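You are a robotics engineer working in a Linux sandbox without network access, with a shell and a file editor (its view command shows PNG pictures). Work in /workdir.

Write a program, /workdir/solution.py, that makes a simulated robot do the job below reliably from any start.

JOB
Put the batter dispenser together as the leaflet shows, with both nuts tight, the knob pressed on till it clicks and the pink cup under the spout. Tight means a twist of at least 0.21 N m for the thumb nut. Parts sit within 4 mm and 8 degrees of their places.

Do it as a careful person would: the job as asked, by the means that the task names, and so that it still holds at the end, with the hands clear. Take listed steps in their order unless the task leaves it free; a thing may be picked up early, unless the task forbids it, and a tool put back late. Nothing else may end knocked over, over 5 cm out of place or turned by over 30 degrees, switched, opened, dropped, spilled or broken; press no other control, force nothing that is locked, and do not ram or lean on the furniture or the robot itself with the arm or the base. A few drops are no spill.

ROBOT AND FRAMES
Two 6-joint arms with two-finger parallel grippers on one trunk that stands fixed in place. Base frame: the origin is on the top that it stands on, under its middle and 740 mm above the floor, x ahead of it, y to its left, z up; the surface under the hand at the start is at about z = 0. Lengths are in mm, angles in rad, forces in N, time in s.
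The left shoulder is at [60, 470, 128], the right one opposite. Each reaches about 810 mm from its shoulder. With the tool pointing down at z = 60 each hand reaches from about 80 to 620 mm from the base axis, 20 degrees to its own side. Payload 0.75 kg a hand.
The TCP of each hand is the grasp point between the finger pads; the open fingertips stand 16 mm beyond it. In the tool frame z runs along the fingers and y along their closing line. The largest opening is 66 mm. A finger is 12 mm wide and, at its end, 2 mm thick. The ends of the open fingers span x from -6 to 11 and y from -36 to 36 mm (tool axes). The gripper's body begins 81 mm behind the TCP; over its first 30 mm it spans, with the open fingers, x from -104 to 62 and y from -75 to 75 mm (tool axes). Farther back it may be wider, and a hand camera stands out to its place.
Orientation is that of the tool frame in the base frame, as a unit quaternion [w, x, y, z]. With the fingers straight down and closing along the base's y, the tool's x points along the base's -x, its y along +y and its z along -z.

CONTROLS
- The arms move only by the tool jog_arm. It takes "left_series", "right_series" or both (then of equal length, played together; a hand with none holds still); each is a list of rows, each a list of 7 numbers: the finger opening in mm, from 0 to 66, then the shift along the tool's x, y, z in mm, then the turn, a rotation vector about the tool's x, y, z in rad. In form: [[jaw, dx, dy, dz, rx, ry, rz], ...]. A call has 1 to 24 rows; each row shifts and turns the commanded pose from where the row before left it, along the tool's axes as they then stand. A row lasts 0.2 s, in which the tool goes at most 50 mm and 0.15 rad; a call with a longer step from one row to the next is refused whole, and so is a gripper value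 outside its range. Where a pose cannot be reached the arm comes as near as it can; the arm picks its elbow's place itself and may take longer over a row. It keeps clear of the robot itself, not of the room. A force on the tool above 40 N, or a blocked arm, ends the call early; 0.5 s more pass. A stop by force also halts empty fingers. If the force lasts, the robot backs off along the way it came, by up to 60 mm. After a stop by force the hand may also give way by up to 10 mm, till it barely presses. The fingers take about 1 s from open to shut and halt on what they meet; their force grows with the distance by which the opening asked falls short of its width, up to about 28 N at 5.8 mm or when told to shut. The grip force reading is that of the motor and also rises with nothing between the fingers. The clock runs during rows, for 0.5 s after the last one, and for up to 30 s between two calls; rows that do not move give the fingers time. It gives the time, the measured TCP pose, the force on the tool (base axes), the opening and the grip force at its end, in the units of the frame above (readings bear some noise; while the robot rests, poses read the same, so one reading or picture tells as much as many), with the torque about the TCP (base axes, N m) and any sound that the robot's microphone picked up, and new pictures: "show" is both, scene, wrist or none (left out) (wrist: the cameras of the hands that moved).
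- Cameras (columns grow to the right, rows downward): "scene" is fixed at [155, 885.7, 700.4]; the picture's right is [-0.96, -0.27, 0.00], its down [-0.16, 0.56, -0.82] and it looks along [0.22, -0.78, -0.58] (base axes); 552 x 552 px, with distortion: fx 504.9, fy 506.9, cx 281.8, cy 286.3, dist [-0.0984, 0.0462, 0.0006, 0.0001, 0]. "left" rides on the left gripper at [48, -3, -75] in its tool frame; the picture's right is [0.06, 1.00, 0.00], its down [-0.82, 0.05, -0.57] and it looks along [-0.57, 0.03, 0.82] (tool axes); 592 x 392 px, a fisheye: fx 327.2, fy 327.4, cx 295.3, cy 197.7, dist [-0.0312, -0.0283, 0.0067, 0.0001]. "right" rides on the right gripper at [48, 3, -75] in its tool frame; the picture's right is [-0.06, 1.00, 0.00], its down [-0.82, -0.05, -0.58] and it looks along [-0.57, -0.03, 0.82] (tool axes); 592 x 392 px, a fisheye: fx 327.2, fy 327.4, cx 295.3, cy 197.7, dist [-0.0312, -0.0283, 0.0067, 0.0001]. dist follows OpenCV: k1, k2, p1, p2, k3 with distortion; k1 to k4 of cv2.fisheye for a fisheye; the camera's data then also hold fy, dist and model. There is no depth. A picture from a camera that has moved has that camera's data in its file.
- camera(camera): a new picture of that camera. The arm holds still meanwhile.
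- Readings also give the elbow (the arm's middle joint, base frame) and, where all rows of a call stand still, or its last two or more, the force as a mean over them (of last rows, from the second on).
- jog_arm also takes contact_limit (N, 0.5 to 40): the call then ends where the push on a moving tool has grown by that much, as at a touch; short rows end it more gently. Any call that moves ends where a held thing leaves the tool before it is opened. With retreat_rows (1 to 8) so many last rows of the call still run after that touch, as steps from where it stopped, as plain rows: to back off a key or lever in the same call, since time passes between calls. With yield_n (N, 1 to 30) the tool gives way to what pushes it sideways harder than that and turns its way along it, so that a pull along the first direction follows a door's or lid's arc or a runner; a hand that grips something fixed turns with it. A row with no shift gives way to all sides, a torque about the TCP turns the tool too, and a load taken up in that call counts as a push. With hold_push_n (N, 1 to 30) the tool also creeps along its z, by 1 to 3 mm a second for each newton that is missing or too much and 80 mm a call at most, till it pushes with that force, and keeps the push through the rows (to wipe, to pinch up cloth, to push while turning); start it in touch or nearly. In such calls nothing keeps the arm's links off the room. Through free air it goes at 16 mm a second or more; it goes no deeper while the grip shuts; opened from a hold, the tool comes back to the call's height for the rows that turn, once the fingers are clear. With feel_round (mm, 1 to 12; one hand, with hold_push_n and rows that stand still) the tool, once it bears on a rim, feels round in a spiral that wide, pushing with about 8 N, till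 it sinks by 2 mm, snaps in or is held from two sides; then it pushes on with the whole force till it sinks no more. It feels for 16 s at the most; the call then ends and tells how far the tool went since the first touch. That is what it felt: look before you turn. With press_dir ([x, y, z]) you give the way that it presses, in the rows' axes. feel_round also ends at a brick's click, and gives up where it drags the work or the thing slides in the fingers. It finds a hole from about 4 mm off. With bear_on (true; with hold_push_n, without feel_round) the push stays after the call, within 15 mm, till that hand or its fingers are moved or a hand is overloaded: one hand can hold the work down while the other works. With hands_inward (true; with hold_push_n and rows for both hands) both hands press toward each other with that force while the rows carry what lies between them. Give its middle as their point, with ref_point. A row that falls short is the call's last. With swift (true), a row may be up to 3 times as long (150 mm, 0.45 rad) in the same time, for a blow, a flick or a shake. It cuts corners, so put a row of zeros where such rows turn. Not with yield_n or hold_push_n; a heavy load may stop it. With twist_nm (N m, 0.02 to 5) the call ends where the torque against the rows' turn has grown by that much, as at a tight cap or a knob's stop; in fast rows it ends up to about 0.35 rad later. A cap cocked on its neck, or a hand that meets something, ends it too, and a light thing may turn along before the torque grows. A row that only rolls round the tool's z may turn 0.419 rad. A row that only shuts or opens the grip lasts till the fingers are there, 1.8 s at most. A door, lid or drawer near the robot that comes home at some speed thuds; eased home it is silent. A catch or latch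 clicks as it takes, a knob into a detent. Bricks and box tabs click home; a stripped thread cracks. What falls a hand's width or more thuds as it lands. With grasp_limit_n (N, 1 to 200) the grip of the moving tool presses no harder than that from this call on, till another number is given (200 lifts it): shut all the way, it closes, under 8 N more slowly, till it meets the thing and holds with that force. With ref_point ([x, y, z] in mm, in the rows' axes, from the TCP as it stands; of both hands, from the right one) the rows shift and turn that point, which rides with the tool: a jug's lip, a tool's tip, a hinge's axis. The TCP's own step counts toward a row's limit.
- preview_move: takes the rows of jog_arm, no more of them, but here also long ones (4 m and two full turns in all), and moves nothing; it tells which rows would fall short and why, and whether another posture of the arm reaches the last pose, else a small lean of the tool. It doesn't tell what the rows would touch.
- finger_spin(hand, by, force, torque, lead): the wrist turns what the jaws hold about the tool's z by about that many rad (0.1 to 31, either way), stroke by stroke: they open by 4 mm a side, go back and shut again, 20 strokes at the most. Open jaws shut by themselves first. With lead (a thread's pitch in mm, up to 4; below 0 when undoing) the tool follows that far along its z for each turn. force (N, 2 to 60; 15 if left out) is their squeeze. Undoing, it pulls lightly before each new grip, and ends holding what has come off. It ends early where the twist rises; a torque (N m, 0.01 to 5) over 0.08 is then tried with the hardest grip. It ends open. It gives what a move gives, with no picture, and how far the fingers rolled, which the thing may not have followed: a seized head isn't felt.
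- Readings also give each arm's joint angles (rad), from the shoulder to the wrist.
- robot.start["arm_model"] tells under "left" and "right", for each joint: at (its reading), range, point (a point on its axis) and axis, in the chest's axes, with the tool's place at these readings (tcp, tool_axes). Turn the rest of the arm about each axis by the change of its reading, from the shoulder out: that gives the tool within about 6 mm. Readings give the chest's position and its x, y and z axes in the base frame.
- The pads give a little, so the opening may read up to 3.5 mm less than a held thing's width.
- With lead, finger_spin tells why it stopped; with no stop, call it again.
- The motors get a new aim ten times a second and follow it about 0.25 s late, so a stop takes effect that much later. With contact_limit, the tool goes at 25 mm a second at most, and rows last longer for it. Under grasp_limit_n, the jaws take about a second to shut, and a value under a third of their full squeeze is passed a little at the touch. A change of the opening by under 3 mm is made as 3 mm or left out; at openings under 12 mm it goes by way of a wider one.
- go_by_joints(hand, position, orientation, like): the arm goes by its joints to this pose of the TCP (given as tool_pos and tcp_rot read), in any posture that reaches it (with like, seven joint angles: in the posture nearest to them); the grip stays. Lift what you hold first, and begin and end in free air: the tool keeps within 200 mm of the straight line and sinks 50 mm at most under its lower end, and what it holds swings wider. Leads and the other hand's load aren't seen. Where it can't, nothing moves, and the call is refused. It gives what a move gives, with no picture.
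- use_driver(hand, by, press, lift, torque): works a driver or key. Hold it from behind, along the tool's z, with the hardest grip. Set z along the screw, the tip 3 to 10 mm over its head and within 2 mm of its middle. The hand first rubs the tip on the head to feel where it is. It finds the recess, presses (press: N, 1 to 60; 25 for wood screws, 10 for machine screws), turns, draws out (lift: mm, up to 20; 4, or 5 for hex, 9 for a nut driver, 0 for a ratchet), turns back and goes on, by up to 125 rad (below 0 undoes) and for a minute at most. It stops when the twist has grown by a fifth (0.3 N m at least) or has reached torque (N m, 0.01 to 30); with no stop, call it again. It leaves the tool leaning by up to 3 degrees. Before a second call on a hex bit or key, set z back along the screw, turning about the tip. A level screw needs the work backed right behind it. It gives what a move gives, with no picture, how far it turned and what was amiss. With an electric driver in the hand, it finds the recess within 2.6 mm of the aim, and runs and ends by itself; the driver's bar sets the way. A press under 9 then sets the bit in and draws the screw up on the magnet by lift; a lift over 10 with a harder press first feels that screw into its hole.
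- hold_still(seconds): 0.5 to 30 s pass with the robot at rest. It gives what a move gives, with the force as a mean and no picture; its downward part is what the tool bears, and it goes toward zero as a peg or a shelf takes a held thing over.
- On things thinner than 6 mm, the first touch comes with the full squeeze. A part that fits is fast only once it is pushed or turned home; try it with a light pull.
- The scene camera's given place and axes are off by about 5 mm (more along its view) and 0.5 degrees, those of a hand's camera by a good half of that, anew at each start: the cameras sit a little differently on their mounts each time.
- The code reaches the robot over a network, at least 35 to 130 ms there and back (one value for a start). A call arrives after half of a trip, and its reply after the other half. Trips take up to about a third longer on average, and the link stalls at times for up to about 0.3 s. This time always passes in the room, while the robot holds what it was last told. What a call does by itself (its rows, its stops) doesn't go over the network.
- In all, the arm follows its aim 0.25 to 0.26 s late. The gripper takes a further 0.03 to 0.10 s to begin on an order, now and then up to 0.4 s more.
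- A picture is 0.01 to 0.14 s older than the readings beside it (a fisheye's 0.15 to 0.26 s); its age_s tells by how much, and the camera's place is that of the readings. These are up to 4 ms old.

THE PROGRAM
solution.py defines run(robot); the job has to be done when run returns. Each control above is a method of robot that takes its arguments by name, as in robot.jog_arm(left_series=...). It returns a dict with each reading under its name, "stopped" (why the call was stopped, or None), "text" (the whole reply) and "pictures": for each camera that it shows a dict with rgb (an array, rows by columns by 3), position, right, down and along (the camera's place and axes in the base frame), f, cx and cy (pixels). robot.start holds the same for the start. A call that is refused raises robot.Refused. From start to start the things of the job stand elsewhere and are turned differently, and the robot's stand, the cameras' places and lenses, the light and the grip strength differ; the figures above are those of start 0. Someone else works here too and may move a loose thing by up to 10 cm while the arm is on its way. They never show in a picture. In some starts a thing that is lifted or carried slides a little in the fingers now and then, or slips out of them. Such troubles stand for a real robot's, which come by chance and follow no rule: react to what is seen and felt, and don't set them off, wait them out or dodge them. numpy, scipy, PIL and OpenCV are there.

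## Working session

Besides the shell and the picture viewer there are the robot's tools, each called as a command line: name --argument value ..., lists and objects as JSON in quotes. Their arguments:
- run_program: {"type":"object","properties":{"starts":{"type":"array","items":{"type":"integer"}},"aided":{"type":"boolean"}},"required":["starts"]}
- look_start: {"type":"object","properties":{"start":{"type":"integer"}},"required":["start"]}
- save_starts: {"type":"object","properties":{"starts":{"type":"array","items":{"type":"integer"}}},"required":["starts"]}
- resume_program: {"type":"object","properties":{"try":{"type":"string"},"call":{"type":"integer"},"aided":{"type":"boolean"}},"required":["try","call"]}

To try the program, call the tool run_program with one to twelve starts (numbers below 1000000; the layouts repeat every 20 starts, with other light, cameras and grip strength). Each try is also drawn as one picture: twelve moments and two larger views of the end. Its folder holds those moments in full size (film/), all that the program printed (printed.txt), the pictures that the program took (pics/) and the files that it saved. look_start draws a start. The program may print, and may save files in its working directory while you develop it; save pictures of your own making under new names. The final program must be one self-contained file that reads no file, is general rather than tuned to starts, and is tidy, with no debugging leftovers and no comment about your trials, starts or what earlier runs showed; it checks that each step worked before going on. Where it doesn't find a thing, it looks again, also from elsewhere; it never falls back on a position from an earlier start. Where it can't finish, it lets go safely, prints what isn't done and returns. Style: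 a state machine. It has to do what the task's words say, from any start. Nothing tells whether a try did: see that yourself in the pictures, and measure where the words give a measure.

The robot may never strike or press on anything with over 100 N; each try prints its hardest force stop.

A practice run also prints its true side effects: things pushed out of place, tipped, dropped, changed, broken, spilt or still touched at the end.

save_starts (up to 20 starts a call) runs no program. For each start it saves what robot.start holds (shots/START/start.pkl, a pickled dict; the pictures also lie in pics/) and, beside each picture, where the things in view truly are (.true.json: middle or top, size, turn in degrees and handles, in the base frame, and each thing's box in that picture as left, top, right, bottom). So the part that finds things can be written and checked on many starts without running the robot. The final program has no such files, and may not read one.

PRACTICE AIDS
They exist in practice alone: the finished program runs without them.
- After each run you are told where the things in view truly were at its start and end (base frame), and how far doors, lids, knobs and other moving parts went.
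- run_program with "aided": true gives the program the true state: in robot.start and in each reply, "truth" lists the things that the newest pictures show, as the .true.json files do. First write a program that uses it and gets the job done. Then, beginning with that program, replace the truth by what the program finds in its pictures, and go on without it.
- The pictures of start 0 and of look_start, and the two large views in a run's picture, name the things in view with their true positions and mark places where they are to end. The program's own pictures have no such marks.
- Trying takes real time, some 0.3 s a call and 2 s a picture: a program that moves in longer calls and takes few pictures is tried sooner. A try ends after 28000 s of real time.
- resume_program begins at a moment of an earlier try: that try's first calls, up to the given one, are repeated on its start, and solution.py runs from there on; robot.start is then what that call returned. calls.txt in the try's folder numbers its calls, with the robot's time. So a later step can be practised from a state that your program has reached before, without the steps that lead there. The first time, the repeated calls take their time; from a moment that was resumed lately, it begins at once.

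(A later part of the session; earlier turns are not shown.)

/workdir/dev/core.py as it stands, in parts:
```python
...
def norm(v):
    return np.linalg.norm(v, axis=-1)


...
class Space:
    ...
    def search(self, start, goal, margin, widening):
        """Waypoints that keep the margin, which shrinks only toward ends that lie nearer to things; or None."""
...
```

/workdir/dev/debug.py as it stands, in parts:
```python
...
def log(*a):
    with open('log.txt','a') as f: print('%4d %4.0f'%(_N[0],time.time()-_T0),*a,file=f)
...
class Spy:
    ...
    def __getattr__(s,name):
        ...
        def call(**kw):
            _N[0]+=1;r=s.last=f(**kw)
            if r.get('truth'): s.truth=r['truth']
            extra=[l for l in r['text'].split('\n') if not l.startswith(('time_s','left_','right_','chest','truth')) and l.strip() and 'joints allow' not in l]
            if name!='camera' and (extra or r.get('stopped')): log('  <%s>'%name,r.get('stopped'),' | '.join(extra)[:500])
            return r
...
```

```bash
cd /workdir; sed -i "s/and 'joints allow' not in l\]/and 'joints allow' not in l and not l.startswith('stops so far')]/" dev/debug.py; cat > /tmp/bs.py <<'E'
import re,glob,numpy as np
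for f in sorted(glob.glob('/workdir/runs/0[3-9]*/log.txt'),key=lambda f:(int(f.split('start')[1].split('/')[0])%20,f)):
    if int(f.split('/')[3][:3])<36: continue
    L=open(f).read().split('\n');B=[[float(x) for x in re.findall(r'-?\d+\.\d*',l.split('deg')[0].split('board')[1])] for l in L if re.search(r'^ *\d+ +\d+ +board \[',l)]
    S=[l for l in L if ' slide ' in l]
    if len(B)<2 or not S: continue
    B=np.array(B);d=np.linalg.norm(B[-1,:2]-B[0,:2]);z=[]
    for l in S:
        g=re.findall(r'\[([^\[\]]*)\]',l);m=[float(x) for x in g[3].split()];z.append((m[2],m[5]))
    z=np.array(z);s=int(f.split('start')[1].split('/')[0])
    print(s%20,f.split('/')[3],'board moved %.0f turned %.1f'%(d,B[-1,5]-B[0,5]),'z1',z[1],'zmin',z[1:-1].min(0),'n',len(S),'TROUBLE' if any('TROUBLE' in l and ('come along' in l) for l in L) else '')
E
python3 /tmp/bs.py; cat src/82_stand.py
```

```text
1 036_start121 board moved 10 turned -1.0 z1 [  2.7 -10.1] zmin [  2.4 -10.3] n 19 
1 047_start201 board moved 8 turned -0.8 z1 [ 3.1 -9.6] zmin [ 0.8 -9.6] n 20 
1 048_start1081 board moved 23 turned -2.4 z1 [ 1.6 -8.6] zmin [ 1.6 -9.5] n 16 
2 036_start122 board moved 1 turned 0.1 z1 [7.1 4.3] zmin [ 2.8 -4.8] n 18 TROUBLE
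2 047_start202 board moved 2 turned 0.1 z1 [5.7 3.6] zmin [ 2.4 -7.5] n 15 
2 048_start1042 board moved 12 turned 1.4 z1 [5.5 7.7] zmin [ 0.4 -5.9] n 23 TROUBLE
3 037_start143 board moved 1 turned 0.2 z1 [5.7 5.9] zmin [0.4 0.7] n 11 
3 047_start203 board moved 1 turned 0.1 z1 [5.9 6. ] zmin [0.4 0.8] n 12 
3 048_start1063 board moved 1 turned 0.2 z1 [11.6  2.5] zmin [9.4 0.8] n 11 
4 037_start144 board moved 1 turned -0.1 z1 [6.3 7.9] zmin [0. 0.] n 11 
4 047_start204 board moved 1 turned 0.0 z1 [6.9 7.2] zmin [0.3 0.1] n 11 
4 048_start1004 board moved 1 turned -0.1 z1 [7.7 7.4] zmin [0.4 0.4] n 10 TROUBLE
4 055_start1104 board moved 1 turned 0.0 z1 [7. 8.] zmin [0.1 0.5] n 11 
4 055_start1164 board moved 1 turned 0.0 z1 [6.2 3.4] zmin [0.7 0.9] n 9 
6 037_start146 board moved 0 turned 0.0 z1 [8.1 6.8] zmin [1.4 0.2] n 12 
6 046_start1066 board moved 1 turned 0.0 z1 [5.9 6.9] zmin [0.3 0.2] n 12 
6 047_start206 board moved 1 turned 0.1 z1 [7.1 6.3] zmin [1.7 0.6] n 11 
7 036_start127 board moved 0 turned 0.1 z1 [4.  4.7] zmin [1.6 3. ] n 12 
7 056_start207 board moved 1 turned 0.3 z1 [10.5  3. ] zmin [0.9 1.6] n 17 
8 036_start128 board moved 4 turned 0.3 z1 [-10.3   1.4] zmin [-10.3   1.4] n 15 
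8 046_start1008 board moved 1 turned 0.0 z1 [-0.9  3. ] zmin [-8.4  1.8] n 17 
8 056_start208 board moved 2 turned 0.1 z1 [-9.4  1.7] zmin [-9.4  1.5] n 17 
9 036_start129 board moved 1 turned 0.0 z1 [6.3 6. ] zmin [1.4 1.9] n 12 
9 046_start1049 board moved 2 turned 0.1 z1 [4.3 5.2] zmin [-0.3  0.9] n 16 TROUBLE
9 055_start1169 board moved 1 turned 0.1 z1 [7.1 5.3] zmin [2.9 1.6] n 17 TROUBLE
9 056_start209 board moved 3 turned 0.1 z1 [7.4 3.2] zmin [-1.5  2.3] n 12 
10 046_start190 board moved 2 turned -0.1 z1 [6.7 7.2] zmin [2.9 1.4] n 8 
10 048_start1010 board moved 1 turned -0.1 z1 [7.1 6.2] zmin [1.7 0.6] n 8 
10 056_start210 board moved 2 turned 0.1 z1 [7.6 7.3] zmin [1.  1.6] n 6 
12 036_start132 board moved 35 turned 3.1 z1 [-9.   2.2] zmin [-9.   2.2] n 14 
12 056_start212 board moved 36 turned 3.2 z1 [-9.   1.6] zmin [-9.   1.6] n 15 
13 036_start133 board moved 3 turned -0.1 z1 [ 1.5 -7. ] zmin [ 1.3 -7. ] n 13 
13 038_start173 board moved 17 turned -1.2 z1 [ 3.2 -4.6] zmin [ 2.6 -7.7] n 14 
13 055_start1113 board moved 3 turned -0.1 z1 [ 2.7 -7.2] zmin [ 2.4 -7.2] n 14 
15 046_start195 board moved 1 turned -0.1 z1 [7.3 6.7] zmin [0.8 0.8] n 8 
15 055_start1055 board moved 1 turned 0.0 z1 [6.4 6.3] zmin [1.8 0.8] n 8 
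15 055_start1095 board moved 0 turned -0.2 z1 [7.4 6.3] zmin [2.2 1.3] n 8 
15 056_start215 board moved 1 turned 0.0 z1 [5.8 5.9] zmin [3.5 0.9] n 8 
16 038_start176 board moved 0 turned -0.1 z1 [4.7 7.7] zmin [2.  1.5] n 10 
16 046_start196 board moved 1 turned 0.2 z1 [3.9 6.1] zmin [2.8 3.3] n 9 
16 055_start1196 board moved 2 turned 0.2 z1 [5. 7.] zmin [1.4 1.5] n 9 
17 038_start177 board moved 1 turned -0.1 z1 [5.6 6.6] zmin [1.3 2. ] n 9 
18 046_start198 board moved 1 turned 0.1 z1 [5.8 7.4] zmin [0.9 0.7] n 7 
18 048_start1038 board moved 1 turned 0.1 z1 [7.5 6.6] zmin [3.2 1.4] n 7 
18 055_start1038 board moved 1 turned -0.1 z1 [5.9 7.3] zmin [1.3 0.9] n 8 
18 056_start218 board moved 2 turned 0.2 z1 [6.1 6.4] zmin [3.  1.1] n 7 
19 036_start139 board moved 2 turned -0.1 z1 [ 2.2 -9.3] zmin [ 2.2 -9.7] n 24 
# -------------------------------------------------------------------------- the stand
# A nut is spun with the fingers straight down, and both hands have to reach the middle. A stand that is
# too far off for that, or not level, is taken to a better site by its posts.
# The functions here take one pose of the stand or a stack of them.

NUT_REACH, MIDDLE_REACH, TAKE_UP, CARRIED = 505.0, np.array([600.0, 575.0]), 12.0, 7.0
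FEET = np.array([(x, y, 0) for x in (-100, 100) for y in (-50, 50)])
LATTICE, LATTICE_STEP = np.array(list(itertools.product(range(-24, 13), range(-14, 15), range(-13, 14)))), np.array([15, 15, 10 * DEG])


def place_each(frames, points):
    return np.asarray(points, float) @ frames[..., :3, :3].swapaxes(-1, -2) + frames[..., None, :3, 3]


def levelled(frame):
    return pose(np.r_[frame[:2, 3], BOARD_TOP], swing(frame[:3, 2], Z) @ frame[:3, :3])


def reaches(rig, frames):
    """How far the two posts and the middle lie from each shoulder."""
    spots = place_each(frames, [POST_SPAN * X, -POST_SPAN * X, 0 * X])
    return np.array([norm((spots - hand.shoulder())[..., :2]).T for hand in rig.hands])


def out_of_reach(rig, frames):
    """By how much the work on the stand lies too far from the shoulders."""
    far = reaches(rig, frames)
    return np.maximum(far[:, :2].min(0).max(0) - NUT_REACH, (far[:, 2].T - MIDDLE_REACH).max(-1))


def insets(board, frames):
    """How far each foot is from the board's edge, below zero beside the board."""
    return (BOARD_HALF - abs(local(board.frame, place_each(frames, FEET))[..., :2])).min(-1)


def plate_gaps(frames, part):
    """How far the plate lies from what stands up of a part, seen from above."""
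    cloud = place(part.frame, part.skin)
    cloud = cloud[(cloud[:, 2] < 120) & (cloud[:, 2] > (BOARD_TOP + 4 if part.name == "board" else -20))]
    cloud = np.unique((cloud / 6).round() * [6, 6, 0], axis=0)
    return np.hstack([norm((abs(place_each(np.linalg.inv(some), cloud)[..., :2]) - PLATE_HALF).clip(0)).min(-1)
                      for some in np.array_split(frames, 1 + len(frames) // 500)])


def slides(planner, stand, first):
    """Ways over a lattice from a pose to good sites, the left hand at the first post: (cost, poses, small parts in the way) each."""
    frames = np.tile(levelled(first), (len(LATTICE), 1, 1))
    frames[:, :3, :3] = Rotation.from_rotvec((LATTICE * LATTICE_STEP)[:, 2:] * Z).as_matrix() @ frames[0, :3, :3]
    frames[:, :2, 3] += (LATTICE * LATTICE_STEP)[:, :2]
    far, feet, here = reaches(planner.rig, frames), insets(planner.board, frames), norm(LATTICE) == 0
    far, off = np.maximum(far[0, 0], far[1, 1]), feet < 4
    keep = (far < max(far[here][0], 620) + 15) & (off <= off[here]).all(1) & (frames[:, 0, 3] > 170)
    cells, frames, far, feet, off, start = LATTICE[keep], frames[keep], far[keep], feet[keep], off[keep], here[keep].argmax()
    gaps = {part: plate_gaps(frames, part) for part in planner.world.parts if part is not stand}
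    met = {part: gap < min(gap[start] - 1, 13) for part, gap in gaps.items()}
    small = sum(hit for part, hit in met.items() if part.name in SMALL)
    blocked = np.any([hit for part, hit in met.items() if part.name not in SMALL], 0)
    room = np.min([np.where(met[part], ROOMY, gap) for part, gap in gaps.items() if part is not planner.board], 0)
    toll = (1 + 8 * small + (far - 560).clip(0) / 40 + (30 - room).clip(0) / 10) * (1 + 5 * (off & (feet > -20)).any(1))
    pairs = cKDTree(cells).query_pairs(1.8, output_type="ndarray")
    a, b = np.vstack([pairs, pairs[:, ::-1]]).T
    a, b = np.array([a, b])[:, ~blocked[b] & (off[b] <= off[a]).all(1)]
    lengths = norm((cells[a] - cells[b]) * [0.075, 0.075, 0.12]) * (toll[a] + toll[b]) / 2
    costs, before = shortest_path(csr_matrix((lengths, (a, b)), (len(cells),) * 2), indices=start, return_predecessors=True)
    reach = out_of_reach(planner.rig, frames)
    costs += small + (45 - room).clip(0) / 15 + (reach + 30).clip(0) / 30 + (18 - feet.min(1)).clip(0) / 10
    costs[off.any(1) | (reach > -5)] = np.inf
    for _ in range(20):
        chain = [costs.argmin()]
        if np.isfinite(costs[chain[0]]):
            while chain[0] != start:
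                chain.insert(0, before[chain[0]])
            yield costs[chain[-1]], frames[chain], [part for part, hit in met.items() if hit[chain].any()]
            costs[norm(cells - cells[chain[-1]]) < 2.1] = np.inf


def post_holds(planner, spaces, frames, ends):
    """A hold for each hand on its post that serves through all the poses, or None. The hand that reaches farther chooses first."""
    grip, chosen, clear = GRIPS["stand"][0], {}, []
    holds = [hold_at(grip, pitch * DEG, 1, heading * DEG) for pitch in grip.pitches for heading in range(0, 360, 15)]
    samples = frames[np.linspace(0, len(frames) - 1, 2 + len(frames) // 4).astype(int)]
    for side in np.argsort(-reaches(planner.rig, frames[0]).diagonal()):
        hand, options = planner.rig.hands[side], []
        for hold in ends[side] @ holds:
            within = norm(backed(frames @ hold, TOOL)[:, :3, 3] - hand.shoulder()).max() < STRETCHED - 5
            if within and all(space.along([frame @ hold], 20) for space, frame in zip(clear, samples)):
                options.append((hold, [backed(frames[0] @ hold, APPROACH), *(frames @ hold), backed(frames[-1] @ hold, APPROACH)]))
        found = planner.best(spaces[side], options, 10)
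        if not found:
            return None
        chosen[hand] = found[1]
        arms = [hand.links(min(hand.postures(tool), key=discomfort)) for tool in samples @ found[1]]
        clear = [Space(planner.rig.other(hand), planner.board, [arm_skin(arm, gape(grip))], gape(grip)) for arm in arms]
    return chosen


def stand_passage(planner, stand):
    """The best way for the stand, or else the first part of one, that the hands can follow: (poses, holds, parts in the way), or None."""
    spaces = [planner.space(hand, gape(stand.grip), [stand], True) for hand in planner.rig.hands]
    ways = sorted((way for spin in stand.spins() for way in slides(planner, stand, stand.frame @ spin)), key=lambda way: way[0])
    for share, (_, frames, in_way) in itertools.product((1, 0.6, 0.35, 0.2, 0.12), ways):
        frames, flip = frames[:int(share * len(frames)) + 1], inverse(frames[0]) @ levelled(stand.frame)
        holds = len(frames) > 1 and post_holds(planner, spaces, np.array([stand.frame @ flip, *frames]), stand.spins())
        if holds:
            return frames @ flip, {hand: flip @ hold for hand, hold in holds.items()}, in_way
    return None
```

```bash
cd /workdir; cat > /tmp/bs2.py <<'E'
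import re,glob,numpy as np
for f in sorted(glob.glob('/workdir/runs/0[3-9]*/log.txt'),key=lambda f:(int(f.split('start')[1].split('/')[0])%20,f)):
    s=int(f.split('start')[1].split('/')[0])
    if int(f.split('/')[3][:3])<36 or s%20 not in (1,2,8,12,13,19): continue
    S=[l for l in open(f) if ' slide ' in l];out=[]
    R=[]
    for l in S:
        g=[[float(x) for x in t.split()] for t in re.findall(r'\[([^\[\],]*)\]',l)];R.append((g[0],g[1][2],g[2],g[3]))
    if not R: continue
    best=None
    for sg in (1,-1):
        far=[[np.hypot(p[0]+sg*k*95*np.cos(np.radians(y))-60,p[1]+sg*k*95*np.sin(np.radians(y))-470*k) for k in (1,-1)] for p,y,_,_ in R]
        if best is None or max(far[-1])<max(best[1][-1]): best=(sg,far)
    sg,far=best;print(s%20,f.split('/')[3])
    for k in (0,1):
        idx=(2,3) if (sg==1)==(k==0) else (0,1)
        if min(R[0][2][i] for i in idx)<0: print('    ','LR'[k],' '.join('%d:%d(%d,%d)'%(fa[k],r[3][2+3*k],r[2][idx[0]],r[2][idx[1]]) for fa,r in zip(far[1:12],R[1:12])))
E
python3 /tmp/bs2.py; grep -n "SHOULDER_LAG" src/*.py
```

```text
1 036_start121
     R 660:-10(-87,-92) 649:-10(-76,-98) 636:-10(-62,-101) 630:-4(-47,-101) 614:0(-29,-97) 585:-2(4,-75) 581:2(19,-60) 569:2(34,-45) 549:6(68,-20) 521:2(103,7) 509:3(118,22)
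1 047_start201
     R 662:-9(-88,-93) 638:-9(-62,-84) 621:-8(-34,-72) 594:0(-3,-57) 582:1(11,-42) 575:9(29,-38) 567:6(48,-31) 551:6(67,-21) 523:19(101,6) 511:21(116,21) 500:23(131,36)
1 048_start1081
     R 662:-8(-93,-89) 647:-9(-85,-63) 635:-5(-70,-48) 618:-7(-58,-20) 591:0(-43,10) 576:2(-39,28) 568:8(-32,47) 552:6(-22,66) 524:1(5,100) 512:1(20,115) 501:1(35,130)
2 036_start122
     L 389:7(-15,-19) 384:2(-30,-34) 415:3(-38,-24) 442:4(-58,-27) 469:7(-74,-27) 503:8(-57,4) 517:11(-51,22) 530:12(-42,42) 542:13(-31,61) 382:2(98,16) 382:7(98,16)
2 047_start202
     R 590:3(-19,-16) 586:3(-34,-31) 567:-7(-40,-54) 552:-7(-27,-59) 536:-6(-27,-75) 527:0(4,-57) 504:8(22,-52) 484:6(41,-43) 468:6(60,-32) 473:12(75,-17) 481:7(110,12)
2 048_start1042
     L 390:5(-16,-20) 385:2(-31,-35) 415:3(-39,-25) 442:4(-59,-28) 470:5(-75,-28) 497:7(-88,-27) 514:7(-68,6) 527:10(-59,25) 538:12(-47,44) 547:13(-33,64) 372:0(63,-28)
8 036_start128
     L 697:-10(-69,-58) 676:-8(-54,-43) 665:-9(-39,-28) 654:-1(-24,-13) 642:2(-9,1) 632:3(5,16) 607:2(15,43) 582:3(28,72) 565:7(45,104) 566:13(60,119) 551:9(79,151)
8 046_start1008
     L 696:0(-68,-57) 675:-8(-53,-42) 664:-5(-38,-27) 653:2(-23,-12) 642:1(-8,2) 631:1(6,17) 606:1(16,44) 581:2(29,74) 565:4(46,105) 565:9(61,120) 550:8(81,153)
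8 056_start208
     L 697:-9(-69,-57) 685:-7(-54,-42) 674:-9(-39,-27) 663:0(-24,-12) 652:2(-9,2) 641:2(5,17) 617:2(15,44) 607:2(30,59) 592:3(43,88) 577:10(60,120) 579:7(75,135)
12 036_start132
     L 720:-9(-76,-80) 696:-9(-50,-71) 671:-7(-22,-60) 644:-1(8,-44) 607:11(41,-26) 569:4(74,-4) 558:4(89,10) 547:4(104,25) 520:4(139,50) 494:8(146,78) 482:8(112,108)
12 056_start212
     L 720:-9(-76,-79) 696:-8(-50,-71) 671:-7(-21,-59) 644:-1(9,-44) 607:10(41,-25) 596:2(56,-10) 585:4(71,4) 557:5(105,26) 531:8(139,51) 505:7(145,78) 482:7(112,108)
13 036_start133
     R 605:-7(-44,-36) 591:-6(-21,-30) 576:1(5,-20) 571:3(20,-22) 565:7(36,-20) 553:2(51,-5) 541:1(66,9) 523:2(99,28) 496:7(133,51) 480:10(151,77) 466:8(117,106)
13 038_start173
     R 604:-4(-45,-36) 591:-7(-21,-30) 576:0(5,-20) 571:4(20,-22) 564:8(36,-21) 553:2(51,-6) 541:2(66,9) 529:2(81,24) 518:2(96,39) 501:8(129,58) 485:8(156,81)
13 055_start1113
     R 606:-7(-44,-36) 592:-4(-20,-29) 577:1(6,-20) 572:4(20,-22) 566:7(37,-20) 554:4(52,-5) 543:3(67,9) 531:4(82,24) 520:4(97,39) 509:5(112,54) 492:8(145,74)
19 036_start139
     R 697:-9(-106,-90) 685:-9(-110,-77) 670:-9(-111,-62) 655:-9(-109,-45) 655:-9(-109,-45) 651:-1(-98,-35) 651:-1(-98,-35) 639:-9(-83,-20) 639:-9(-83,-20) 639:-1(-80,-15) 639:20(-80,-15)
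src/70_hand.py:3:SAG, SHOULDER_LAG = np.array([0, 46, 19, 100, 70, 0]) * 1e-3, 0.072
src/70_hand.py:57:        return (SHOULDER_LAG + self.command[1] - self.joints[1]) * norm((self.now()[:3, 3] - self.shoulder())[:2])
```

```bash
cd /workdir; ls; wc -l src/*.py
```

```text
dev
final.py
pics
runs
shots
solution.py
src
start0
view
   116 src/10_geometry.py
   197 src/20_shapes.py
   140 src/30_parts.py
    89 src/40_arm.py
   147 src/50_view.py
   213 src/60_world.py
   220 src/70_hand.py
   127 src/75_space.py
   245 src/78_finder.py
   202 src/80_plans.py
   108 src/82_stand.py
   271 src/86_skills.py
   505 src/90_job.py
  2580 total
```

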